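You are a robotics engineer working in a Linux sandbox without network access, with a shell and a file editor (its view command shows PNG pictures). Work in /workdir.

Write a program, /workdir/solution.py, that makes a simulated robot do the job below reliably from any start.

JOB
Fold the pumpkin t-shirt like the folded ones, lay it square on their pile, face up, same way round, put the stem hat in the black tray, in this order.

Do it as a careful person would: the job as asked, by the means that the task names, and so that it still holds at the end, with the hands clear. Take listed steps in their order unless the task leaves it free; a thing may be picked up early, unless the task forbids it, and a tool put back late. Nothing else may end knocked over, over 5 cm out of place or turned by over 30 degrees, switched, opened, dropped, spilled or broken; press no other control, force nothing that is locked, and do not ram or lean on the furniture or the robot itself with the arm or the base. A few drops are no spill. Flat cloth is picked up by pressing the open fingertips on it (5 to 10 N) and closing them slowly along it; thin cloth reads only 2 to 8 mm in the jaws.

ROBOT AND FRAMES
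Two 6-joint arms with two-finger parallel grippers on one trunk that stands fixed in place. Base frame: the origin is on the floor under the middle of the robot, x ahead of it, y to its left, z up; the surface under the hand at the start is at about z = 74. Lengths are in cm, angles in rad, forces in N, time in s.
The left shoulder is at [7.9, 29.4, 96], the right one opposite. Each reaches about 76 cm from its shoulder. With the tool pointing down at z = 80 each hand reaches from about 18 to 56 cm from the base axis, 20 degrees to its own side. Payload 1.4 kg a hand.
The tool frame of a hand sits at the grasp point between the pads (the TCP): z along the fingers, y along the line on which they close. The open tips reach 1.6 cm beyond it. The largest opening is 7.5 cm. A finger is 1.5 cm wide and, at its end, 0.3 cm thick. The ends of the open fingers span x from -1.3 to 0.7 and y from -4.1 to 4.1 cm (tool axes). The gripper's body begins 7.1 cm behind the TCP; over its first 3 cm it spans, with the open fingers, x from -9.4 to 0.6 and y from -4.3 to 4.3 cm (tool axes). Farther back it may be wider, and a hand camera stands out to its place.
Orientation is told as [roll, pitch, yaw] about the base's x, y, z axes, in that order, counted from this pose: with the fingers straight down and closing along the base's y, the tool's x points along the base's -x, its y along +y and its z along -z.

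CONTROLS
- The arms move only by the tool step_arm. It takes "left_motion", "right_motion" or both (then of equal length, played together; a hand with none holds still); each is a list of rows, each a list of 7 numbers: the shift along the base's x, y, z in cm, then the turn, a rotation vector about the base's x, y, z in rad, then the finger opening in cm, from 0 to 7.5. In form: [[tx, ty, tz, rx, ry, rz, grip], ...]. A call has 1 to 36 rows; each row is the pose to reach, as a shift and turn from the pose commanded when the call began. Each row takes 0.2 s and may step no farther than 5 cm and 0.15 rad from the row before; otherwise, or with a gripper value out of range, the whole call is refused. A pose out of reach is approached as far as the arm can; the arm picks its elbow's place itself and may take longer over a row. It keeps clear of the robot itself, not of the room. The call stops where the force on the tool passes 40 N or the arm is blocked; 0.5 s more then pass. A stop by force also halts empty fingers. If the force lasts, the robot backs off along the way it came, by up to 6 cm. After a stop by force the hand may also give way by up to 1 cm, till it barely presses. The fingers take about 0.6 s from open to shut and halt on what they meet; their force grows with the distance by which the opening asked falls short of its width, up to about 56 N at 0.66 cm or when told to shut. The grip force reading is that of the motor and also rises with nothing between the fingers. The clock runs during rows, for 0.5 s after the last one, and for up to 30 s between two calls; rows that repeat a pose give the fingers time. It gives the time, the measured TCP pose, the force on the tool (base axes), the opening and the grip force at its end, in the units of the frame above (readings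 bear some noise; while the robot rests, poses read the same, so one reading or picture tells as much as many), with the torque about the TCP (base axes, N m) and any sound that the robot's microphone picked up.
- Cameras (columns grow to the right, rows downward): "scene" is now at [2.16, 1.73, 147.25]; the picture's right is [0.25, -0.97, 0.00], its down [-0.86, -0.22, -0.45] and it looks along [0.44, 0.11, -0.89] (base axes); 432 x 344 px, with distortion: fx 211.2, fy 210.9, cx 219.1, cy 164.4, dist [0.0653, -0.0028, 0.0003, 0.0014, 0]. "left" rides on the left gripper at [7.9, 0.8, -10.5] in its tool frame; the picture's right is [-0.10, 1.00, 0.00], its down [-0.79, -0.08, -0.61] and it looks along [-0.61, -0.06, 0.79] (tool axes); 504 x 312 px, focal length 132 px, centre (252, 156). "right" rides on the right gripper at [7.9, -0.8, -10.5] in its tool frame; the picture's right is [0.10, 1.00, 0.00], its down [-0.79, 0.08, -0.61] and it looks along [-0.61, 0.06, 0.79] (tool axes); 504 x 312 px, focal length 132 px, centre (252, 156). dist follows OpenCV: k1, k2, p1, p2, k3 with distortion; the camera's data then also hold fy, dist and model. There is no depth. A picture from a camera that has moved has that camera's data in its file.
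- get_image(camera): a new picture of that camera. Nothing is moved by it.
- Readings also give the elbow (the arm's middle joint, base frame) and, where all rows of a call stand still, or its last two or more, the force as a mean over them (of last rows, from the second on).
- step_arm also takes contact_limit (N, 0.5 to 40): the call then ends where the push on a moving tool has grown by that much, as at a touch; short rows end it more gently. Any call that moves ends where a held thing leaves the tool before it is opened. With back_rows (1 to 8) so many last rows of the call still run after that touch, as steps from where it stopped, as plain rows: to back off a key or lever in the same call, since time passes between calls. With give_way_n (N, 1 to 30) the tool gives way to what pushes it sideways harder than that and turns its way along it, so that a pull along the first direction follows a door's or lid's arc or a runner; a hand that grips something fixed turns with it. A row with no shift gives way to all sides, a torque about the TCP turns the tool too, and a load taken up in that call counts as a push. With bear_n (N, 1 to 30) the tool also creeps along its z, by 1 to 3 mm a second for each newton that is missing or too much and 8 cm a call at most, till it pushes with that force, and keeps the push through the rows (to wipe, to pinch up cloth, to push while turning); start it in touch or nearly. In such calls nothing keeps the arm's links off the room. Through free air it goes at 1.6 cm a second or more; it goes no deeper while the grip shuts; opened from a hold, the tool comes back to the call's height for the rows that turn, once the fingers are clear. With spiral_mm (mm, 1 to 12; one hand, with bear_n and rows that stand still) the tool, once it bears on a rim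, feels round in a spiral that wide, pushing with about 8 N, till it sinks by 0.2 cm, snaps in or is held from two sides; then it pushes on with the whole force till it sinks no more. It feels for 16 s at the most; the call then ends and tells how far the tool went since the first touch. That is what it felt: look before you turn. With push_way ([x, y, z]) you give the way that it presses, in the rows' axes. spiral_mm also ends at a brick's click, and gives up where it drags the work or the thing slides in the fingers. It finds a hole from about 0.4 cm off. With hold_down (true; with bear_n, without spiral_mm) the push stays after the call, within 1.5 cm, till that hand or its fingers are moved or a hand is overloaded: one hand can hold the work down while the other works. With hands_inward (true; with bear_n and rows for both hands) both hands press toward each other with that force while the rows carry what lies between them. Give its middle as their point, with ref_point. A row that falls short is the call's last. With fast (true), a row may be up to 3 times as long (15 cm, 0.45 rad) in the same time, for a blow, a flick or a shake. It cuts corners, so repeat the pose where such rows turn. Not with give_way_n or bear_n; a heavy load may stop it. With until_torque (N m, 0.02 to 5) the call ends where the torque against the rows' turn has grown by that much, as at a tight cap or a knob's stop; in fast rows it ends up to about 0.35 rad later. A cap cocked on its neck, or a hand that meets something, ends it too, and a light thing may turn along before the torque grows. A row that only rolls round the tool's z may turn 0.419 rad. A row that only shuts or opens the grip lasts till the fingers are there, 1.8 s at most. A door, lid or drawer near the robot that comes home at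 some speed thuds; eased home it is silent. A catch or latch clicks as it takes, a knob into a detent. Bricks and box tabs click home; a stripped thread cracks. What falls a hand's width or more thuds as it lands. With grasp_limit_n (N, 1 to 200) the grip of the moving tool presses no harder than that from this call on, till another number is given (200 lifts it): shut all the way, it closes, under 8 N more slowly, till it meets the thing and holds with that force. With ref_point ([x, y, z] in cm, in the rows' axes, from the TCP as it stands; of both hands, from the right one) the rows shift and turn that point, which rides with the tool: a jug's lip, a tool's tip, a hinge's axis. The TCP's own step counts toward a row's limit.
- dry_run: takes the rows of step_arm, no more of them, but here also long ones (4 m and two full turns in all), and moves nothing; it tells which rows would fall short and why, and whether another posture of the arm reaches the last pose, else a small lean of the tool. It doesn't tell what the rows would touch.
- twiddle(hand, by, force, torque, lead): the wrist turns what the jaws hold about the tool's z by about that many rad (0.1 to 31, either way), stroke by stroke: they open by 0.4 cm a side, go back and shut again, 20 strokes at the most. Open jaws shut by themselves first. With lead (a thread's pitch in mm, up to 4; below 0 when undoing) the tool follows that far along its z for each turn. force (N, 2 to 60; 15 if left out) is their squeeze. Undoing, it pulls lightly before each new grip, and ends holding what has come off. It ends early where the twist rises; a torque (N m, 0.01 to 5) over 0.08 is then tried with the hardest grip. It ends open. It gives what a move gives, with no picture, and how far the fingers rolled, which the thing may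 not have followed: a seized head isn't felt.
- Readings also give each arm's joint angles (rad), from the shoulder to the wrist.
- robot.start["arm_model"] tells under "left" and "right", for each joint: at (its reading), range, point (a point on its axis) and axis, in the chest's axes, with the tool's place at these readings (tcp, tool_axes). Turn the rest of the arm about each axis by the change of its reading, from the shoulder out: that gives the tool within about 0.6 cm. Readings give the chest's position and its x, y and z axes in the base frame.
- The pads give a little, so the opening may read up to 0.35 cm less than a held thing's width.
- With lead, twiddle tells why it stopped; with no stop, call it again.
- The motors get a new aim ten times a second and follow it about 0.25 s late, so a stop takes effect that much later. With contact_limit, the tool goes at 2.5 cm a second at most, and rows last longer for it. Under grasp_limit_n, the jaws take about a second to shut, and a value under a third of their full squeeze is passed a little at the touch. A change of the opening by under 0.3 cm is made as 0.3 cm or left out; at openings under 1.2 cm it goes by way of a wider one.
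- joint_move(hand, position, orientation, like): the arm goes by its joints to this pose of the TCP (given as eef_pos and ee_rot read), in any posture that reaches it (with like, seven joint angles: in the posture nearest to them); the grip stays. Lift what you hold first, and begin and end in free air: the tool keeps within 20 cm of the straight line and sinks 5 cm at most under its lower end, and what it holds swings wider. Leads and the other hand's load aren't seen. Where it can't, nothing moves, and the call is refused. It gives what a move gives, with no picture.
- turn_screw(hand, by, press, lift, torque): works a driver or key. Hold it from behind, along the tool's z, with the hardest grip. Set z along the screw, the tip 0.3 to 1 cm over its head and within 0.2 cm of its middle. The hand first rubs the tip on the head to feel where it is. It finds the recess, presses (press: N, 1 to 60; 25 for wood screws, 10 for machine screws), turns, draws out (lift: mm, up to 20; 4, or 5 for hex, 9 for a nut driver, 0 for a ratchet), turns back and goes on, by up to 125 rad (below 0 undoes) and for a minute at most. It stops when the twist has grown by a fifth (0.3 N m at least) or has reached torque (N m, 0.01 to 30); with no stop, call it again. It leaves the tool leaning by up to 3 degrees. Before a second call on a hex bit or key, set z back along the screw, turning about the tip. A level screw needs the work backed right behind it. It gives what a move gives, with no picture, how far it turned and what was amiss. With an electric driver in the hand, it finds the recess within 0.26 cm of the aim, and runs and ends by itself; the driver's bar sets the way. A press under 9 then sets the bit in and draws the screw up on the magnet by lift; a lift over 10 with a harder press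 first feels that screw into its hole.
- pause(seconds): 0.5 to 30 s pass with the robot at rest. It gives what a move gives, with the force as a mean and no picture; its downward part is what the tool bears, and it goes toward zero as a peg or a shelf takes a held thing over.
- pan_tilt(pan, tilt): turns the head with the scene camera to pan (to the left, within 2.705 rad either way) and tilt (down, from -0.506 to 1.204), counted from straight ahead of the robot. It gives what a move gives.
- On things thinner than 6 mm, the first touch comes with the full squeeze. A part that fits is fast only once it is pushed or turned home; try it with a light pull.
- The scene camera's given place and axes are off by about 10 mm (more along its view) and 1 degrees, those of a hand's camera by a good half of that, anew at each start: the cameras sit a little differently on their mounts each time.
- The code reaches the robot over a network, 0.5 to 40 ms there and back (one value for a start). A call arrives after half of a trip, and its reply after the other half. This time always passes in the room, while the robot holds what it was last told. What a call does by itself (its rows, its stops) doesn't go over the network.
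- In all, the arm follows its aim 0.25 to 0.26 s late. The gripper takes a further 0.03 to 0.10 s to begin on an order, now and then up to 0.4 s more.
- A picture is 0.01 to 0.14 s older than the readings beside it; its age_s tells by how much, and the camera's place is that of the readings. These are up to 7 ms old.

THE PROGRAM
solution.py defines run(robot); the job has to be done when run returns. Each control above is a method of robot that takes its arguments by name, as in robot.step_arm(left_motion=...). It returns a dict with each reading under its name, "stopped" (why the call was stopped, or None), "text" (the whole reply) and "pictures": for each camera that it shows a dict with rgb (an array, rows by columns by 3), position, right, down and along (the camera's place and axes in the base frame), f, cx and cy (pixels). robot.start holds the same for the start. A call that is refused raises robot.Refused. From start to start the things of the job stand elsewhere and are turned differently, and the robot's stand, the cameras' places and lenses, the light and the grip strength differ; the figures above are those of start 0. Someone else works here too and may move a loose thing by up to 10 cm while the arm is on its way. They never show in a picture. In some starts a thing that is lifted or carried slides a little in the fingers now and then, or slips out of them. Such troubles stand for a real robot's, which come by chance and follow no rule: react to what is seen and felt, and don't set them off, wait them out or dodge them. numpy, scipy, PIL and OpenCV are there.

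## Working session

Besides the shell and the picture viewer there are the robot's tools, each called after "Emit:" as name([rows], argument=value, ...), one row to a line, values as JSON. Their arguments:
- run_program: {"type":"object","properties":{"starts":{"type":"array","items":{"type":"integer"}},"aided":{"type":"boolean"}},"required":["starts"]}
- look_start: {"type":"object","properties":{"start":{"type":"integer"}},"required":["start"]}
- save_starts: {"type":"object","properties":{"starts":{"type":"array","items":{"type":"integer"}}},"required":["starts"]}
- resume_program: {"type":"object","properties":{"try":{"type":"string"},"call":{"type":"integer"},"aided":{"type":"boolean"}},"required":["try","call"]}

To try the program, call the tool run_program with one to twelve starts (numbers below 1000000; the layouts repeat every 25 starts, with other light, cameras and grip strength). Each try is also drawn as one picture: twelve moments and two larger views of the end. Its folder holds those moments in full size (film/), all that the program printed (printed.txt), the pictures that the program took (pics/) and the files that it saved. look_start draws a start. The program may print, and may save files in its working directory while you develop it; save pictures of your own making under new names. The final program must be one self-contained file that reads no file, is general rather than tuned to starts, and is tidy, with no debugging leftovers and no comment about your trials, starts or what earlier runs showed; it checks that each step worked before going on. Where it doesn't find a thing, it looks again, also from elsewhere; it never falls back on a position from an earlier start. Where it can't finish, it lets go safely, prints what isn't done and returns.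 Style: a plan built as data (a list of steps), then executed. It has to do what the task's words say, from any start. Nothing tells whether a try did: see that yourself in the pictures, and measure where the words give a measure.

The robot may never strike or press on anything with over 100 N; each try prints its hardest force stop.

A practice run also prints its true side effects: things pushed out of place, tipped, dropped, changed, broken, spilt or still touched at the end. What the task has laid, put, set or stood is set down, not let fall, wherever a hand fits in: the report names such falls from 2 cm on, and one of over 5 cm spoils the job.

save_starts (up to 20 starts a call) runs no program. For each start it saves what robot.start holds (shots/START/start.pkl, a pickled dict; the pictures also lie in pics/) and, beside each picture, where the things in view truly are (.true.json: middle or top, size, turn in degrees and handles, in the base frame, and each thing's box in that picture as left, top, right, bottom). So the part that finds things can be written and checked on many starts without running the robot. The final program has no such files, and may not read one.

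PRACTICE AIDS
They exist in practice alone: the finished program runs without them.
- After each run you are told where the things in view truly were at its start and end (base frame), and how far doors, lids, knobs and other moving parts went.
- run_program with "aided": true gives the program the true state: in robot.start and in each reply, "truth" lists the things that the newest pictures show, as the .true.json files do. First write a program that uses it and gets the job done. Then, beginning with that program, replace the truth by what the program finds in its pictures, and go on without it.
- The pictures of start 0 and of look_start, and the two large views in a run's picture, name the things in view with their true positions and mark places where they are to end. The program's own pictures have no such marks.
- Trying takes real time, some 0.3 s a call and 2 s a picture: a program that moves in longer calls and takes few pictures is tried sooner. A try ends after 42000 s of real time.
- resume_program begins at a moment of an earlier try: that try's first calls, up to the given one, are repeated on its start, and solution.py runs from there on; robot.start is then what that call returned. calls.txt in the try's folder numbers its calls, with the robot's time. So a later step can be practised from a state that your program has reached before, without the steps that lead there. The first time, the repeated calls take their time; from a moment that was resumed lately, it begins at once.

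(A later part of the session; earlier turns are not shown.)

```bash
cd /workdir; cat solution.py | sed -n 1,420p
```

```text
"""Fold the pumpkin t-shirt, lay it on the pile of folded ones, put the stem hat in the tray.

The shirt lies face down with its hem toward the robot. Its sides are folded in by the sleeve tips
and its hem is folded up to the collar. The packet is turned round on the table, taken by its open
end and laid over onto the pile, where it comes to lie face up with the collar away from the robot.

The scene camera tells where things are; the hand cameras guide the last centimetres.
Lengths are in cm and headings in degrees, in the base frame. A hand's pose is that of its tips.
"""
from collections import namedtuple
from contextlib import suppress
from dataclasses import dataclass, field
from functools import partial

import cv2
import numpy as np
from scipy.optimize import least_squares
from scipy.spatial.transform import Rotation

UP = np.array([0, 0, 1.0])
LEVEL = np.array([1, 1, 0.0])
SIDES = {"left": 1, "right": -1}

# The robot.
SHOULDER = {"left": np.array([6, 30, 96.0]), "right": np.array([6, -30, 96.0])}
UPPER_ARM, FOREARM, WRIST_LINK = 26.4, 25.2, 7.35
POINTING_DOWN = np.diag([-1, 1, -1.0])
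TIP = np.array([0, 0, 1.6])                 # from the TCP, in tool axes
WRIST = np.array([-4.24, 0, -18.35])        # from the tips, in tool axes
CAMERA_CORNER = np.array([9.6, 0, -10.8])   # from the tips, in tool axes
SAG = 0.7                                   # how far under its aim a hand comes to rest
PLATE_EDGE, PLATE_TOP = 16.0, 85.5          # the plate on which the arms stand
PAIR_LEAN, PAIR_GAP = 33, 10.6              # what hands side by side need to clear each other
HEAD_VIEWS = [(0.15, 1.05), (0.15, 0.9), (0.45, 1.1), (-0.2, 1.05)]

# The things. The shirt's outline is given as (u from the hem, v from the middle).
TABLE = 74.0
HEM_CORNER, SLEEVE_TIP, NECK_POINT, NAPE = (0, 15.05), (30.6, 23), (39.7, 5.1), (38.5, 0)
OPEN_SIDE = [HEM_CORNER, (22.7, 15), (22.3, 18.8), SLEEVE_TIP, (35, 16), NECK_POINT]
PILE_OUTLINE = [(-9.9, 8.7), (8.1, 8.7), (9.9, 5.1), (8.7, 0), (9.9, -5.1), (8.1, -8.7), (-9.9, -8.7)]
PILE_HEIGHT, LAID_HEIGHT = 4.1, 7.7
TRAY_SIZE, TRAY_HEIGHT, TRAY_FLOOR = 10.0, 1.8, 0.4
HAT_WIDTH, HAT_BRIM = 4.45, 1.2             # how wide its leaves are, and how high they stand
STEM_GRIP = (0.4, 3.0)                      # how far beyond its axis and how high the tips take the stem
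HAT_CARRY = 3.8                             # just enough to clear the tray's rim
HANDOVER = np.array([50, 2, TABLE])         # a free spot that both hands reach


class Trouble(Exception):
    """A step did not go as planned."""


# ---------------------------------------------------------------- geometry

def vec(*values):
    return np.array(values, float)


def unit(v):
    return v / np.linalg.norm(v)


def wrap(deg):
    return (deg + 180) % 360 - 180


def direction(deg):
    return vec(np.cos(np.radians(deg)), np.sin(np.radians(deg)), 0)


def heading(v):
    return np.degrees(np.arctan2(v[1], v[0]))


def at_height(point, z):
    return vec(point[0], point[1], z)


def distance(a, b):
    """Distance along the table."""
    return np.hypot(a[0] - b[0], a[1] - b[1])


def rotation(rotvec):
    return Rotation.from_rotvec(rotvec).as_matrix()


def blend(first, last, share):
    """The orientation that lies the given share of the way between two others."""
    return rotation(Rotation.from_matrix(last @ first.T).as_rotvec() * share) @ first


def leaned(axes, toward, deg):
    """The tool's axes after its body has leaned over toward a level direction."""
    return rotation(np.cross(UP, toward) * np.radians(deg)) @ axes


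def upright(yaw):
    return rotation(UP * np.radians(yaw)) @ POINTING_DOWN


class Frame:
    """A place and heading on the table: u runs along the heading, v to its left."""

    def __init__(self, origin, deg):
        self.origin, self.deg = at_height(origin, TABLE), wrap(deg)
        self.u, self.v = direction(deg), direction(deg + 90)

    def at(self, u, v, z=0.0):
        return self.origin + u * self.u + v * self.v + z * UP

    def local(self, points):
        offset = np.asarray(points)[..., :2] - self.origin[:2]
        return offset @ self.u[:2], offset @ self.v[:2]

    def polygon(self, corners):
        return np.array([self.at(u, v) for u, v in corners])

    def shifted(self, by):
        return Frame(self.origin + by, self.deg)


# ---------------------------------------------------------------- the arms

def reach(hand, place):
    return distance(place, SHOULDER[hand])


def nearer_hand(place):
    return min(SIDES, key=lambda hand: reach(hand, place))


def table_reading(hand, place):
    """The height at which a hand reads the table: the farther out, the more the arm sags."""
    return TABLE + 0.2 + 0.6 * min(reach(hand, place) / 50, 1.1) ** 4


def posture(hand, tip, axes):
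    """Reach to spare (cm), wrist pitch and wrist roll (rad) of an arm with its tool so placed."""
    wrist = tip + axes @ WRIST - SHOULDER[hand]
    out = unit(wrist * LEVEL)
    across = np.cross(UP, out)
    along = axes[:, 2]
    link = unit(along - (along @ across) * across)
    span = vec(wrist @ out - 2, wrist[2]) - WRIST_LINK * vec(link @ out, link[2])
    length = np.linalg.norm(span)
    bend = np.arccos(np.clip((length**2 + FOREARM**2 - UPPER_ARM**2) / (2 * length * FOREARM), -1, 1))
    pitch = np.arctan2(span[1], span[0]) - bend - np.arctan2(link[2], link @ out) - 0.25
    normal = np.cross(across, link)
    roll = np.arctan2(axes[:, 0] @ np.cross(normal, along), axes[:, 0] @ normal)
    return UPPER_ARM + FOREARM - length, pitch, roll


def reaches(hand, tip, axes, spare=2.5):
    slack, pitch, roll = posture(hand, tip, axes)
    return slack > spare and pitch < 1.3 and abs(roll) < 1.9


def least_lean(hand, tip, yaw, toward=None, spare=3.0):
    """The most upright tool axes that reach a place, leaning toward the shoulder or as told."""
    if toward is None:
        toward = unit((SHOULDER[hand] - tip) * LEVEL)
    for deg in range(60):
        axes = leaned(upright(yaw), toward, deg)
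        if reaches(hand, tip, axes, spare):
            return axes
    raise Trouble(f"the {hand} hand does not reach {np.round(tip)}")


def within_joints(hand, tip, axes):
    """The given axes, turned no more than the joints' ranges make necessary."""
    def misses(turn):
        slack, pitch, roll = posture(hand, tip, rotation(turn) @ axes)
        return [*turn, *(30 * np.maximum([(1.8 - slack) / 10, pitch - 1.5, abs(roll) - 1.98], 0))]

    return rotation(least_squares(misses, np.zeros(3)).x) @ axes


def paired(hand, tip, deg, pitch=0.0):
    """Tool axes for work side by side: closing along a heading, leaning apart, pitched forward."""
    side = SIDES[hand]
    for lean in range(PAIR_LEAN, 41):
        axes = leaned(upright(deg - 90 * side), direction(deg + 90 * side), lean)
        axes = leaned(axes, direction(deg), pitch)
        if posture(hand, tip, axes)[0] > 2.5:
            break
    return axes


class Pose(namedtuple("Pose", "tip axes grip", defaults=(None, None, None))):
    def raised(self, by):
        return self._replace(tip=self.tip + by * UP)

    def finger_tips(self):
        return np.array([self.tip + self.axes @ vec(0.45, side * (self.grip / 2 + 0.15), 0)
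                         for side in (-1, 1)])


ASIDE = {"left": Pose(vec(36, 42, 88), leaned(upright(20), direction(153), 11), 3),
         "right": Pose(vec(32, -24, 90), leaned(upright(45), direction(-90), 20), 3)}
PARKED = {"left": Pose(vec(24, 50, 98), leaned(upright(45), direction(-135), 17), 4),
          "right": Pose(vec(24, -45, 98), leaned(upright(-30), direction(140), 16), 4)}


class Arms:
    """Moves the hands along ways of poses. What a pose leaves open stays as it is."""

    def __init__(self, robot):
        self.robot, self.reply = robot, robot.start
        self.aim = {hand: self.pose(hand) for hand in SIDES}

    def pose(self, hand):
        axes = Rotation.from_euler("xyz", self.reply[hand + "_ee_rot"]).as_matrix() @ POINTING_DOWN
        tip = np.array(self.reply[hand + "_eef_pos"]) + axes @ TIP
        return Pose(tip, axes, float(np.clip(self.reply[hand + "_opening"], 0, 7.5)))

    def lag(self, hand):
        """How far the aim lies beyond the place that the soft arm has got to."""
        return self.aim[hand].tip - self.pose(hand).tip

    def holds(self, hand, least=0.09):
        return self.aim[hand].grip == 0 and self.pose(hand).grip > least

    def move(self, ways, step=4.8, turn=0.145, **options):
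        rows = [{hand: self.aim[hand] for hand in ways}]
        for poses in zip(*ways.values()):
            goal = {hand: Pose(*(old if new is None else new for new, old in zip(pose, rows[-1][hand])))
                    for hand, pose in zip(ways, poses)}
            for row in self._divide(rows[-1], self._reachable(goal), step, turn):
                rows += self._divide(rows[-1], self._reachable(row), 4.9, 0.148)
        self.play({hand: [row[hand] for row in rows[1:]] for hand in ways}, **options)

    def play(self, paths, **options):
        """Send rows as they are, in as many calls as it takes."""
        for first in range(0, len(next(iter(paths.values()))), 36):
            part = {hand: path[first:first + 36] for hand, path in paths.items()}
            motions = {hand + "_motion": [self._row(hand, pose) for pose in path]
                       for hand, path in part.items()}
            self.reply = self.robot.step_arm(**motions, **options)
            stopped = self.reply["stopped"]
            for hand, path in part.items():
                self._note_aim(hand, path[-1], "bear_n" in options)
            if stopped and ("contact_limit" in options or "bear_n" in options):
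                return
            if stopped:
                raise Trouble(stopped)
            if "out of reach" in self.reply["text"]:
                return

    def bear(self, paths, force):
        self.play(paths, bear_n=force, push_way=[0, 0, -1])

    def press(self, hands, force):
        """Lower hands till they bear on what is under them."""
        for _ in range(3):
            self.bear({hand: [self.aim[hand]] * 8 for hand in hands}, force)
            hands = [hand for hand in hands if self.reply[hand + "_force"][2] < 2.5]
            if self.reply["stopped"] or not hands:
                return

    def lift(self, shifts):
        """Come off the table from where the hands are; pressing has bent the arms out of their aim."""
        with suppress(Trouble):
            self.move({hand: [Pose(self.pose(hand).tip + shift + SAG * UP)] * 2
                       for hand, shift in shifts.items()})

    def _note_aim(self, hand, goal, bearing):
        reached = self.pose(hand)
        if self.reply["stopped"] or "out of reach" in self.reply["text"]:
            goal = reached._replace(grip=goal.grip)
        elif bearing:
            give = 0.2 + (reach(hand, goal.tip) / 35) ** 2
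            goal = goal._replace(tip=at_height(goal.tip, reached.tip[2] - give))
        self.aim[hand] = goal

    def _row(self, hand, pose):
        start = self.aim[hand]
        shift = (pose.tip - pose.axes @ TIP) - (start.tip - start.axes @ TIP)
        turn = Rotation.from_matrix(pose.axes @ start.axes.T).as_rotvec()
        return [float(x) for x in (*shift, *turn, pose.grip)]

    def apart(self, tips):
        """Aims for one hand or both, moved so far that the hands clear each other."""
        left, right = (tips.get(hand, self.aim[hand].tip) for hand in SIDES)
        lack = max(0, PAIR_GAP - distance(left, right)) * unit((left - right) * LEVEL) / len(tips)
        return {hand: tip + SIDES[hand] * lack for hand, tip in tips.items()}

    def _reachable(self, row):
        """The row with the hands far enough apart and leaning as their joints need."""
        tips = self.apart({hand: pose.tip for hand, pose in row.items()})
        return {hand: Pose(tips[hand], within_joints(hand, tips[hand], pose.axes), pose.grip)
                for hand, pose in row.items()}

    @staticmethod
    def _divide(first, last, step, turn):
        count = 1
        for hand, a in first.items():
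            b = last[hand]
            count = max(count, np.linalg.norm(b.tip - a.tip) / step,
                        np.linalg.norm(b.tip - a.tip - (b.axes - a.axes) @ TIP) / 4.9,
                        Rotation.from_matrix(b.axes @ a.axes.T).magnitude() / turn)
        return [{hand: Pose(a.tip + (last[hand].tip - a.tip) * share,
                            blend(a.axes, last[hand].axes, share),
                            a.grip + (last[hand].grip - a.grip) * share) for hand, a in first.items()}
                for share in np.linspace(0, 1, int(np.ceil(count)) + 1)[1:]]

    def rise(self, hands, z=86.0):
        low = [hand for hand in hands if self.aim[hand].tip[2] < z - 0.5]
        if low:
            self.move({hand: [Pose(at_height(self.aim[hand].tip, z))] for hand in low})

    def park(self, hands=tuple(SIDES)):
        """Take the hands out of the scene camera's view."""
        away = [hand for hand in hands if not self.parked(hand)]
        if away:
            self.rise(away)
            self.move({hand: [ASIDE[hand], PARKED[hand]] for hand in away})
        for hand in away:
            aim = self.aim[hand]
            self.aim[hand] = aim._replace(tip=at_height(aim.tip, self.pose(hand).tip[2] + SAG))

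    def parked(self, hand):
        return distance(self.aim[hand].tip, PARKED[hand].tip) < 3

    def come(self, goals):
        """Bring hands from wherever they are to poses in free air over the table."""
        self.rise(goals, 82.0)
        self.move({hand: [ASIDE[hand] if self.parked(hand) else Pose(), goal]
                   for hand, goal in goals.items()})

    def settle(self, ways, **options):
        """Move so that the hands themselves, not just their aims, get to the poses."""
        self.move({hand: [pose._replace(tip=pose.tip + self.lag(hand)) for pose in way]
                   for hand, way in ways.items()}, **options)

    def arrive(self, hand, pose):
        """Work a hand closely up to a pose against the friction of its joints."""
        for _ in range(5):
            self.settle({hand: [pose] * 3})
            tip = self.pose(hand).tip
            if distance(tip, pose.tip) < 0.25 and abs(tip[2] - pose.tip[2]) < 0.5:
                return

    def nudge(self, shifts, **options):
        """Move along ways that are given as shifts from where the hands are."""
        self.move({hand: [Pose(self.aim[hand].tip + shift) for shift in way]
                   for hand, way in shifts.items()}, **options)


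# ---------------------------------------------------------------- pictures

GRID = 0.25
MAT = np.array([120, 150, 120.0])   # the colour that the mat has once a picture is white-balanced
ORANGE = 0.065                      # the redness halfway between the mat's and the cloth's


def project(picture, points):
    """Columns and rows at which points show."""
    offset = np.asarray(points, float) - picture["position"]
    depth = offset @ picture["along"]
    x, y = (offset @ picture[axis] / np.maximum(depth, 1e-3) for axis in ("right", "down"))
    if "dist" in picture:
        k1, k2, p1, p2, k3 = picture["dist"]
        r = np.minimum(x * x + y * y, 4)
        scale = 1 + k1 * r + k2 * r**2 + k3 * r**3
        x, y = (x * scale + 2 * p1 * x * y + p2 * (r + 2 * x * x),
                y * scale + p1 * (r + 2 * y * y) + 2 * p2 * x * y)
    return (np.where(depth > 0, picture["cx"] + picture["f"] * x, -9),
            np.where(depth > 0, picture["cy"] + picture.get("fy", picture["f"]) * y, -9))


class TopView:
    """A picture redrawn as a map of the level plane at height z. What it doesn't show is black."""

    def __init__(self, picture, z, centre=(44, 4), half=(32, 52), grid=GRID):
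        self.z, self.grid, self.corner = z, grid, vec(*centre[:2]) - half
        counts = np.round(2 * np.ones(2) * half / grid).astype(int) + 1
        x, y = np.meshgrid(*(low + np.arange(n) * grid for low, n in zip(self.corner, counts)))
        self.points = np.stack([x, y, np.full_like(x, z)], -1)
        columns, rows = (np.clip(a, -9, 9999).astype("f4") for a in project(picture, self.points))
        self.rgb = cv2.remap(picture["rgb"].astype("f4"), columns, rows, cv2.INTER_LINEAR)
        self.shown = self.rgb.max(-1) > 3

    def redness(self):
        return (self.rgb[..., 0] - self.rgb[..., 1]) / (self.rgb.sum(-1) + 12)

    def orange(self):
        return self.redness() > ORANGE

    def mat_green(self):
        return self.redness() < -0.05

    def leaf_green(self):
        red, green, blue = np.moveaxis(self.rgb / MAT, -1, 0)
        return (green > 1.35 * blue + 0.05) & (green > 1.1 * red)

    def darkness(self):
        return np.clip(1 - self.rgb.max(-1) / MAT.max(), 0, 1) * self.shown

    def patches(self, mask, least_area, trim=3):
        """The connected parts of a mask, with their holes filled and thin lines left out."""
        filled = np.zeros(mask.shape, "u1")
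        cv2.drawContours(filled, self._contours(mask.astype("u1")), -1, 1, cv2.FILLED)
        filled = cv2.morphologyEx(filled, cv2.MORPH_OPEN, np.ones((trim, trim)))
        found = []
        for contour in self._contours(filled):
            if cv2.contourArea(contour) * self.grid**2 > least_area:
                inside = cv2.drawContours(np.zeros_like(filled), [contour], -1, 1, cv2.FILLED) > 0
                outline = self.points[contour[:, 0, 1], contour[:, 0, 0]]
                core = cv2.erode(inside.astype("u1"), np.ones((9, 9))) > 0
                vivid = self.rgb[..., 0] - self.rgb[..., 1]
                printed = core & (vivid < 0.6 * np.median(vivid[inside]))
                found.append(Patch(self.points[inside], outline, self.points[printed], self.grid))
        return found

    @staticmethod
    def _contours(mask):
        return cv2.findContours(mask, cv2.RETR_EXTERNAL, cv2.CHAIN_APPROX_NONE)[0]
```

```bash
cd /workdir; cat solution.py | sed -n 420,900p
```

```text
class Patch:
    """A region of a top view: its points, its outline and the points of the dark print on it."""

    def __init__(self, points, outline, printed, grid):
        self.points, self.outline, self.printed = points, outline, printed
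        self.area, self.centre = len(points) * grid**2, points.mean(0)
        self.shows_face = len(printed) * grid**2 > 10
        self.frame = self.length = self.width = self.fill = None

    def boxed(self, deg):
        """Fit the smallest rectangle whose length runs within 40 degrees of a heading."""
        boxes = []
        for angle in deg + np.arange(-40, 40.5, 1.0):
            low, high = np.percentile(Frame(self.centre, angle).local(self.points[::3]), [2, 98], axis=1)
            boxes.append((np.prod(high - low), angle, (low + high) / 2, (high - low) / 0.96))
        _, angle, middle, (self.length, self.width) = min(boxes, key=lambda box: box[0])
        self.frame = Frame(Frame(self.centre, angle).at(*middle), angle)
        self.fill = self.area / (self.length * self.width)
        return self


def white_balance(picture):
    """The gains that give the mat its usual colour. The mat is the least red part of the table."""
    view = TopView(picture, TABLE, (46, 10), (24, 32), 1.0)
    colours, redness = view.rgb[view.shown], view.redness()[view.shown]
    return MAT / np.median(colours[redness <= np.percentile(redness, 40)], axis=0)


def nearest(patches, point):
    return min(patches, key=lambda patch: distance(patch.centre, point), default=None)


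def shirt_outline(folded=(), half_width=9.0):
    """The shirt's outline with the given sides (+1 left, -1 right) folded in."""
    folded_side = [(0, half_width), (37.9, half_width), NECK_POINT]
    left, right = ([(u, side * v) for u, v in (folded_side if side in folded else OPEN_SIDE)]
                   for side in (1, -1))
    return np.array(left + [NAPE] + right[::-1])


def fit_outline(picture, patch, corners, guess):
    """The frame in which an outline fits a patch best, and the share of the patch's edge it meets."""
    eye = picture["position"]
    hidden = eye[0] + (PLATE_EDGE - eye[0]) * (eye[2] - TABLE) / (eye[2] - PLATE_TOP)
    points = patch.outline[patch.outline[:, 0] > hidden + 2.5][::2]
    edges = np.roll(corners, -1, 0) - corners

    def gaps(x):
        offset = np.stack(Frame(x[:2], x[2]).local(points), 1)[:, None] - corners
        share = np.clip((offset * edges).sum(-1) / (edges**2).sum(-1), 0, 1)
        return np.linalg.norm(offset - share[..., None] * edges, axis=-1).min(1)

    x = vec(*guess.origin[:2], guess.deg)
    for scale in (3.0, 1.3):
        x = least_squares(gaps, x, loss="cauchy", f_scale=scale).x
    return Frame(x[:2], x[2]), np.mean(gaps(x) < 1.5)


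def cloth_patches(picture, z):
    view = TopView(picture, TABLE + z)
    return view.patches(view.orange(), 150)


def find_spread_shirt(picture):
    for patch in cloth_patches(picture, 0.3):
        if patch.area > 900:
            guesses = (Frame(patch.centre - 20.5 * direction(deg), deg) for deg in (0, -20, 20))
            frame, share = max((fit_outline(picture, patch, shirt_outline(), guess) for guess in guesses),
                               key=lambda fit: fit[1])
            if share > 0.75:
                return frame, patch
    return None


def width_near_hem(shirt, patch):
    u, _ = shirt.local(patch.points)
    return np.sum((3 < u) & (u < 10)) * GRID**2 / 7


def room_before_hem(picture, shirt):
    """How much bare mat shows between the hem and the table's edge."""
    view = TopView(picture, TABLE, shirt.origin, 14)
    u, v = shirt.local(view.points)
    return np.sum(view.mat_green() & (-10 < u) & (u < 0) & (abs(v) < 8)) * GRID**2 / 16


def find_pile(picture, near):
    """The folded shirts: a filled rectangle of cloth with the dark face printed on it."""
    boxes = [patch.boxed(0) for patch in cloth_patches(picture, PILE_HEIGHT) if patch.area < 500]
    return nearest([box for box in boxes if 15 < box.width < 23 and 15 < box.length < 25
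                    and box.fill > 0.88 and box.shows_face], near)


def match_face(face, seen):
    """The frame of a seen print, given that of the same print elsewhere, and how alike they are."""
    def drawn(points, frame, margin):
        bins = [np.arange(min(along) - margin, max(along) + margin, GRID)
                for along in face.frame.local(face.printed)]
        return cv2.GaussianBlur(np.histogram2d(*frame.local(points), bins)[0].astype("f4"), (0, 0), 2)

    pattern, found = drawn(face.printed, face.frame, 1), []
    for deg in face.frame.deg + np.arange(-40, 41.0):
        frame = Frame(seen.printed.mean(0) + face.frame.origin - face.printed.mean(0), deg)
        score = cv2.matchTemplate(drawn(seen.printed, frame, 7), pattern, cv2.TM_CCORR_NORMED)
        shift = np.array(np.unravel_index(score.argmax(), score.shape)) * GRID - 6
        found.append((Frame(frame.at(*shift), deg), score.max()))
    return max(found, key=lambda candidate: candidate[1])


def find_tray(picture, near=(48, 0, TABLE), within=(20, 44)):
    """The tray shows as a square black rim with brighter ground all round it."""
    reach = TRAY_SIZE / 2 + 2
    view = TopView(picture, near[2] + TRAY_HEIGHT - 0.3, near, np.add(within, reach))
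    darkness, half = view.darkness(), int(reach / GRID)
    inner = np.s_[half:-half, half:-half]
    spots = np.stack(np.meshgrid(*[np.arange(-half - 10, half + 11) * GRID] * 2), -1)
    found = []
    for deg in range(-45, 45, 5):
        out = np.abs(Frame(vec(0, 0), deg).local(spots)).max(0) - TRAY_SIZE / 2
        rim, ground = (-0.9 < out) & (out < 0), (0.8 < out) & (out < 1.8)
        contrast = cv2.filter2D(darkness, -1, rim / rim.sum() - ground / ground.sum())[inner]
        found.append((contrast.max(), Frame(view.points[inner].reshape(-1, 3)[contrast.argmax()], deg)))
    contrast, frame = max(found, key=lambda candidate: candidate[0])
    return frame if contrast > 0.4 else None


def find_hat(picture, near, close=False):
    """The middle of the hat's foot. From close by, the width of its leaves tells how far off it is."""
    area = {"centre": near, "half": 14, "grid": 0.1} if close else {"grid": 0.2}
    view, eye = TopView(picture, near[2] + HAT_BRIM, **area), picture["position"]
    hats = []
    for patch in view.patches(view.leaf_green(), 4):
        middle, radius = cv2.minEnclosingCircle(patch.outline[:, :2].astype("f4"))
        ray = at_height(middle, view.z) - eye
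        width = np.ptp(patch.outline @ unit(np.cross(UP, ray)))
        if 1.5 < radius < 4:
            scale = HAT_WIDTH / width if close and abs(width - HAT_WIDTH) < 0.9 else 1
            hats.append(eye + scale * ray - HAT_BRIM * UP)
    return min(hats, key=lambda hat: distance(hat, near), default=None)


def match(picture, outline, around, levels, size=4.0, search=3.5):
    """The shift that fits a prism of cloth best to a picture, judged near one point, and how well."""
    grid = 0.1
    view = TopView(picture, np.mean(levels), around, size, grid)
    weight = (np.clip((view.redness() - ORANGE) / 0.1, -1, 1) * (view.rgb.max(-1) > 25)).astype("f4")
    margin = int(round(search / grid))
    shape = np.zeros(np.add(weight.shape, 2 * margin), "u1")
    eye = picture["position"]
    for z in np.linspace(*levels, 4):
        seen = eye[:2] + (outline[:, :2] - eye[:2]) * (eye[2] - view.z) / (eye[2] - z)
        cv2.fillPoly(shape, [np.round(((seen - view.corner) / grid + margin) * 16).astype("i4")],
                     255, cv2.LINE_8, 4)
    score = cv2.matchTemplate(shape.astype("f4") / 127.5 - 1, weight, cv2.TM_CCORR)
    score /= np.abs(weight).sum() + 1
    shift_y, shift_x = (margin - np.indices(score.shape)) * grid
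    best = np.argmax(score - 0.025 * (shift_x**2 + shift_y**2) / search**2)
    return vec(shift_x.flat[best], shift_y.flat[best], 0), score.flat[best]


def mount_error(picture, pose):
    """How far a hand camera sits from its given place (tool axes), judged by its own finger tips."""
    tips = pose.finger_tips()
    seen = []
    for column, row in np.stack(project(picture, tips), 1).astype(int):
        window = picture["rgb"][row - 18:row + 20, column - 17:column + 18].max(2).astype("f4")
        window = cv2.resize(window, None, fx=4, fy=4, interpolation=cv2.INTER_CUBIC)
        dark, bright = np.percentile(window[-16:], 8), np.percentile(window[:24], 20)
        labels = cv2.connectedComponents((window < (dark + bright) / 2).astype("u1"))[1]
        if bright < 1.7 * dark or not labels[-1].any():
            return None
        rows, columns = np.nonzero(labels == np.bincount(labels[-1][labels[-1] > 0]).argmax())
        if rows.min() < 8:
            return None
        seen.append([column - 17.5 + (columns[rows < rows.min() + 6].mean() + 0.5) / 4,
                     row - 18.5 + (rows.min() + 2.5) / 4])

    def misses(error):
        moved = {**picture, "position": picture["position"] + pose.axes @ error}
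        return (np.stack(project(moved, tips), 1) - seen).ravel()

    fit = least_squares(misses, np.zeros(3))
    return fit.x if np.abs(fit.fun).max() < 4 else None


class Eyes:
    def __init__(self, robot, arms):
        self.robot, self.arms = robot, arms
        self.head = None
        self.mount = {hand: np.zeros(3) for hand in SIDES}
        self.gains = {}

    def picture(self, camera):
        picture = self.robot.get_image(camera=camera)["pictures"][camera]
        if camera not in self.gains:
            self.gains[camera] = white_balance(picture)
        return {**picture, "rgb": (picture["rgb"] * self.gains[camera]).astype("f4")}

    def find(self, name, finder):
        """Look for a thing with the hands out of the way, from other head poses too if need be."""
        self.arms.park()
        for view in HEAD_VIEWS:
            if view != self.head:
                self.robot.pan_tilt(pan=view[0], tilt=view[1])
                self.head = view
            found = finder(self.picture("scene"))
            if found is not None:
                return found
        raise Trouble(f"the {name} is not to be seen")

    def from_hand(self, hand):
        """A hand camera's picture, with its mount corrected and the fingers blacked out."""
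        picture, pose = self.picture(hand), self.arms.pose(hand)
        picture["position"] = picture["position"] + pose.axes @ self.mount[hand]
        finger = np.array([(x, y, 0.15) for x in (-1.4, 0.8) for y in (-0.25, 0.6)]
                          + [(x, y, -7) for x in (-2.5, 2.5) for y in (-0.3, 4.5)])
        for side in (-1, 1):
            corners = pose.tip + ((finger + vec(0, pose.grip / 2, 0)) * vec(1, side, 1)) @ pose.axes.T
            hull = cv2.convexHull(np.stack(project(picture, corners), 1).astype("i4"))
            cv2.fillConvexPoly(picture["rgb"], hull, (0, 0, 0))
        return picture


# ---------------------------------------------------------------- handling cloth

SPREAD = 1.5    # how much farther apart hands side by side are than they read
STRETCH = 3.0   # how much farther apart they aim than they hold an edge
DRIFT = 0.3     # how far toward the leading hand an edge ends up from where they see it


@dataclass
class Pinch:
    """Where and how a hand is to pinch up the edge of a cloth."""
    edge: np.ndarray        # a point of the edge
    inward: np.ndarray      # the way from there into the cloth
    axes: np.ndarray
    outline: np.ndarray     # to know the cloth by in the hand's pictures
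    depth: float            # how far inside the edge the inner finger lands
    margin: float = 1.4     # how far outside it the outer finger lands
    thickness: float = 0.3
    rocking: float = 0.0    # degrees a cm of closing, to keep the outer finger down beside a stack
    leader: str = None      # the hand that judges the sideways place from above, if there are two
    push_back: float = None  # where layers lie stacked: how far to take back one that is in the way
    view: float = 4.0       # how far round the edge's point the outline is matched
    floor: float = TABLE    # the table's height there, as the hand reads it
    shift: np.ndarray = field(default_factory=lambda: np.zeros(3))  # as the hand's camera finds it

    def pose(self, above, opening=None):
        middle = self.edge + self.shift + self.inward * (self.depth - self.margin) / 2
        return Pose(at_height(middle, self.floor + self.thickness + above), self.axes,
                    opening or min(self.depth + self.margin, 7.5))

    def sight(self, picture, size=None, search=3.5):
        shift, fit = match(picture, self.outline + self.shift, self.edge + self.shift,
                           (self.floor, self.floor + self.thickness), size or self.view, search)
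        if fit < 0.5:
            raise Trouble("the cloth is not where it was seen")
        return shift

    def left_behind(self, picture):
        spot = self.edge + self.shift + 0.7 * self.inward
        return TopView(picture, self.floor + 0.2, spot, 0.8, 0.1).orange().mean() > 0.5


def closing(start, inward, rocking):
    """Rows that sweep the outer finger in while the inner one stays where it is."""
    count = np.ceil(start.grip / 0.8)
    sweeps = start.grip * np.clip(np.arange(count + 4) / count, 0, 1)
    return [Pose(start.tip + inward * (sweep + 0.3 * (sweep == start.grip)) / 2,
                 leaned(start.axes, -inward, rocking * sweep), start.grip - sweep) for sweep in sweeps]


def sight_from_above(job, pinches, **window):
    shifts = {hand: pinch.sight(job.eyes.from_hand(hand), **window) for hand, pinch in pinches.items()}
    for hand, pinch in pinches.items():
        led = shifts.get(pinch.leader or hand, np.zeros(3))
        pinch.shift = pinch.shift + led + pinch.inward * ((shifts[hand] - led) @ pinch.inward)


def land_on_edges(job, pinches, force):
    """Set the open fingers down astride the edges, and again where the cameras show them off."""
    arms = job.arms
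    arms.settle({hand: [pinch.pose(3, 5.5)] for hand, pinch in pinches.items()}, step=4)
    sight_from_above(job, pinches)
    arms.settle({hand: [pinch.pose(2.5), pinch.pose(1.1)] for hand, pinch in pinches.items()})
    off = list(pinches)
    for tries_left in (2, 1, 0):
        arms.press(off, force)
        for hand in off:
            pinch = pinches[hand]
            pinch.floor = arms.pose(hand).finger_tips()[:, 2].min()
            pinch.shift = pinch.shift + pinch.sight(job.eyes.from_hand(hand))
        aims = arms.apart({hand: pinch.pose(0).tip + arms.lag(hand) for hand, pinch in pinches.items()})
        misses = {}
        for hand, aim in aims.items():
            short, aside = Frame(arms.aim[hand].tip, heading(pinches[hand].inward)).local(aim)
            if not (-0.6 < short < 0.35 and abs(aside) < 0.4 * len(pinches) + 0.3):
                misses[hand] = (aim - arms.aim[hand].tip) * LEVEL
        if not (misses and tries_left):
            return
        clear = {hand: (SAG - arms.lag(hand)[2] + 1.5) * UP for hand in misses}
        arms.nudge({hand: [clear[hand], clear[hand] + miss, clear[hand] + miss - 0.7 * UP]
                    for hand, miss in misses.items()})
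        off = list(misses)


def missed_layers(job, pinches):
    """Raise the pinched edges for a look under them. Gives the hands that left the lowest layer lying."""
    raised = {hand: 1.7 * UP + 1.5 * pinch.inward for hand, pinch in pinches.items()}
    job.arms.nudge({hand: [shift] * 2 for hand, shift in raised.items()})
    missed = [hand for hand, pinch in pinches.items() if pinch.left_behind(job.eyes.from_hand(hand))]
    job.arms.nudge({hand: [(hand in missed) * pinch.push_back * pinch.inward - raised[hand]]
                    for hand, pinch in pinches.items()})
    return missed


def pinch_up(job, pinches, force):
    """Pinch up edges of the cloth. Gives the pose in which each hand shut."""
    arms, shut = job.arms, {}
    for hand, pinch in pinches.items():
        pinch.floor = table_reading(hand, pinch.edge)
    arms.come({hand: pinch.pose(8, 5.5) for hand, pinch in pinches.items()})
    sight_from_above(job, pinches, size=7, search=5.5)
    for _ in range(4):
        land_on_edges(job, pinches, force)
        arms.bear({hand: closing(arms.aim[hand], pinch.inward, pinch.rocking)
                   for hand, pinch in pinches.items()}, force)
        shut.update({hand: arms.pose(hand) for hand in pinches})
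        arms.lift({hand: UP + 0.3 * pinch.inward for hand, pinch in pinches.items()})
        stacked = {hand: pinch for hand, pinch in pinches.items()
                   if arms.holds(hand) and pinch.push_back is not None}
        missed = missed_layers(job, stacked) if stacked else []
        pinches = {hand: pinch for hand, pinch in pinches.items() if hand in missed or not arms.holds(hand)}
        if not pinches:
            return shut
        arms.move({hand: [Pose(grip=5.5)] * 3 for hand in pinches})
        for hand, pinch in pinches.items():
            pinch.depth += 0.2
            pinch.axes = leaned(pinch.axes, -pinch.inward, 3 if hand in missed else -2)
    raise Trouble("the fingers do not get hold of the cloth")


def release(arms, hands, onward, way):
    """Open a little along a way of (on, up, opening, lean back), so that the edge falls flat."""
    paths = {}
    for hand in hands:
        tip, axes, _ = arms.aim[hand]
        path = [Pose(tip + on * onward + up * UP, leaned(axes, -onward, back), grip)
                for on, up, grip, back in way]
        paths[hand] = path + [Pose(path[-1].tip - 4 * path[-1].axes[:, 2])]
    arms.move(paths, step=1.5)


def dropping(stroke):
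    """A release that lets the edge fall while the fingers move on."""
    return [(0.3, 0, 1.5, 0), (0.8, 0, 2.5, 0), (stroke, 0.5, 2.5, 0), (stroke, 2, 2.5, 0)]


def wiping(stroke):
    """A release that strokes the gathered cloth out flat."""
    return [(0.4, 0, 1.7, 0), (1.1, -0.2, 3.2, 1), (1.7, -0.3, 4.2, 3), (2.9, -0.6, 4.2, 8),
            (stroke + 0.9, -0.6, 4.2, 18), (stroke + 1.4, 2, 4.2, 18)]


def check_hold(arms, hands):
    if not all(arms.holds(hand) for hand in hands):
        raise Trouble("the cloth slipped out of the fingers")


def swing(arms, hand, end, axes, height, bow=np.zeros((5, 3))):
    """Carry a pinched edge over in an arc, bowed sideways by the given offsets."""
    start, way = arms.pose(hand), []
    for share in np.linspace(0, 1, 15)[1:]:
        tip = (start.tip + (end - start.tip) * (1 - np.cos(np.pi * share)) / 2
               + UP * (height * np.sin(np.pi * share) + arms.lag(hand)[2])
               + [np.interp(share, (0, 0.3, 0.55, 0.8, 1), offsets) for offsets in bow.T])
        way.append(Pose(tip, blend(arms.aim[hand].axes, axes, min(1, 2 * share))))
    arms.move({hand: way + way[-1:]}, step=2.6, turn=0.13)
    check_hold(arms, [hand])


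class Pair:
    """Both hands side by side, each at its own distance from the axis of a frame on the table.

    The arms read a place differently, so each has its own copy of the frame. The arm nearer to its
    shoulder is the stiffer and truer one: it leads sideways, and the other keeps a held edge taut.
    """

    def __init__(self, job, frames, aside, gap):
        self.arms, self.eyes = job.arms, job.eyes
        self.frames, self.aside, self.gap = frames, aside, gap
        self.thickness = 0.0                    # of the thinner of the two holds, as the jaws shut on it
        self.felt = dict.fromkeys(SIDES, 0.0)   # how much higher than expected each has felt the table

    @property
    def leader(self):
        return nearer_hand(self.frames["left"].origin)

    @property
    def frame(self):
        return self.frames[self.leader]

    def floor(self, hand, place):
        return table_reading(hand, place) + self.felt[hand]

    def shift(self, by):
        self.frames = {hand: frame.shifted(by) for hand, frame in self.frames.items()}

    def carry(self, way, step=2.5):
        """Go along a way of (u, height, pitch)."""
        paths, across = {hand: [] for hand in SIDES}, self.frame.v
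        for u, z, pitch in way:
            tips = {hand: frame.at(u, self.aside[hand], z) + self.arms.lag(hand)
                    for hand, frame in self.frames.items()}
            for hand, side in SIDES.items():
                tip = tips[hand] + (self.floor(hand, tips[hand]) - TABLE) * UP
                if hand != self.leader:
                    tip = tip + across * ((tips[self.leader] - tip) @ across + side * self.gap)
                paths[hand].append(Pose(tip, paired(hand, tip, self.frame.deg, pitch)))
        self.arms.move(paths, step=step, turn=0.13)

    def sight(self, outline, corner, thickness, **window):
        """Move the frames to where the hand cameras find an outline, each by the corner on its side."""
        shifts = {}
        for hand, side in SIDES.items():
            frame = self.frames[hand]
            spot = frame.at(corner[0], side * corner[1])
            floor = self.floor(hand, spot)
            shift, fit = match(self.eyes.from_hand(hand), frame.polygon(outline), spot,
                               (floor, floor + thickness), **window)
            if fit > 0.5:
                shifts[hand] = shift
        for hand in SIDES:
            shift = shifts.get(hand, next(iter(shifts.values()), np.zeros(3)))
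            self.frames[hand] = self.frames[hand].shifted(shift)

    def centre(self):
        """Where the two hands find the cloth at different places sideways, go halfway between them."""
        off = {hand: frame.local(self.arms.pose(hand).tip)[1] - self.aside[hand]
               for hand, frame in self.frames.items()}
        excess = np.mean(list(off.values())) - off[self.leader] + SIDES[self.leader] * DRIFT
        self.shift(-np.clip(excess, -1.5, 1.5) * self.frame.v)

    def let_fall(self, way, sense=1):
        """Release the edge along the frame's heading, or against it, and take the hands apart."""
        release(self.arms, SIDES, sense * self.frame.u, way)
        self.arms.nudge({hand: [6 * side * self.frame.v + 3 * UP - 3 * self.frame.u]
                         for hand, side in SIDES.items()})


def take_edge(job, frame, outline, spot, force, tilt, **settings):
    """Pinch up an edge that runs across a frame, at a spot (u, v) and at its mirror image."""
    leader = nearer_hand(frame.origin)
    edges = {hand: frame.at(spot[0], side * spot[1]) for hand, side in SIDES.items()}
    pinches = {hand: Pinch(edge, frame.u, paired(hand, edge, frame.deg, -tilt), frame.polygon(outline),
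                           leader=leader, **settings) for hand, edge in edges.items()}
    for hand, side in SIDES.items():
        if hand != leader:
            pinches[hand].shift = -side * SPREAD * frame.v
    shut = pinch_up(job, pinches, force)
    frames = {hand: frame.shifted(pinch.shift) for hand, pinch in pinches.items()}
    aside = {hand: frames[hand].local(shut[hand].tip)[1] for hand in SIDES}
    pair = Pair(job, frames, aside, distance(shut["left"].tip, shut["right"].tip) + STRETCH)
    pair.thickness = min(pose.grip for pose in shut.values())
    pair.felt = {hand: pinch.floor - table_reading(hand, pinch.edge) for hand, pinch in pinches.items()}
    return pair


def drag(arms, starts, ways, force, catch_ups=0):
    """Press the open fingers on the cloth and take it along ways of (shift, tool axes)."""
    arms.come({hand: start.raised(6) for hand, start in starts.items()})
    arms.settle({hand: [start.raised(1.4)] for hand, start in starts.items()})
    arms.press(list(starts), force)
    goals = {hand: arms.pose(hand).tip + way[-1][0] for hand, way in ways.items()}
    pressing = {"step": 0.8, "turn": 0.13, "bear_n": force, "push_way": [0, 0, -1]}
    arms.move({hand: [Pose(arms.aim[hand].tip + shift, axes) for shift, axes in way + way[-1:]]
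               for hand, way in ways.items()}, **pressing)
    for _ in range(catch_ups):
        behind = {hand: [(goal - arms.pose(hand).tip) * LEVEL] * 2 for hand, goal in goals.items()}
        if np.linalg.norm(list(behind.values()), axis=-1).max() > 0.4:
```

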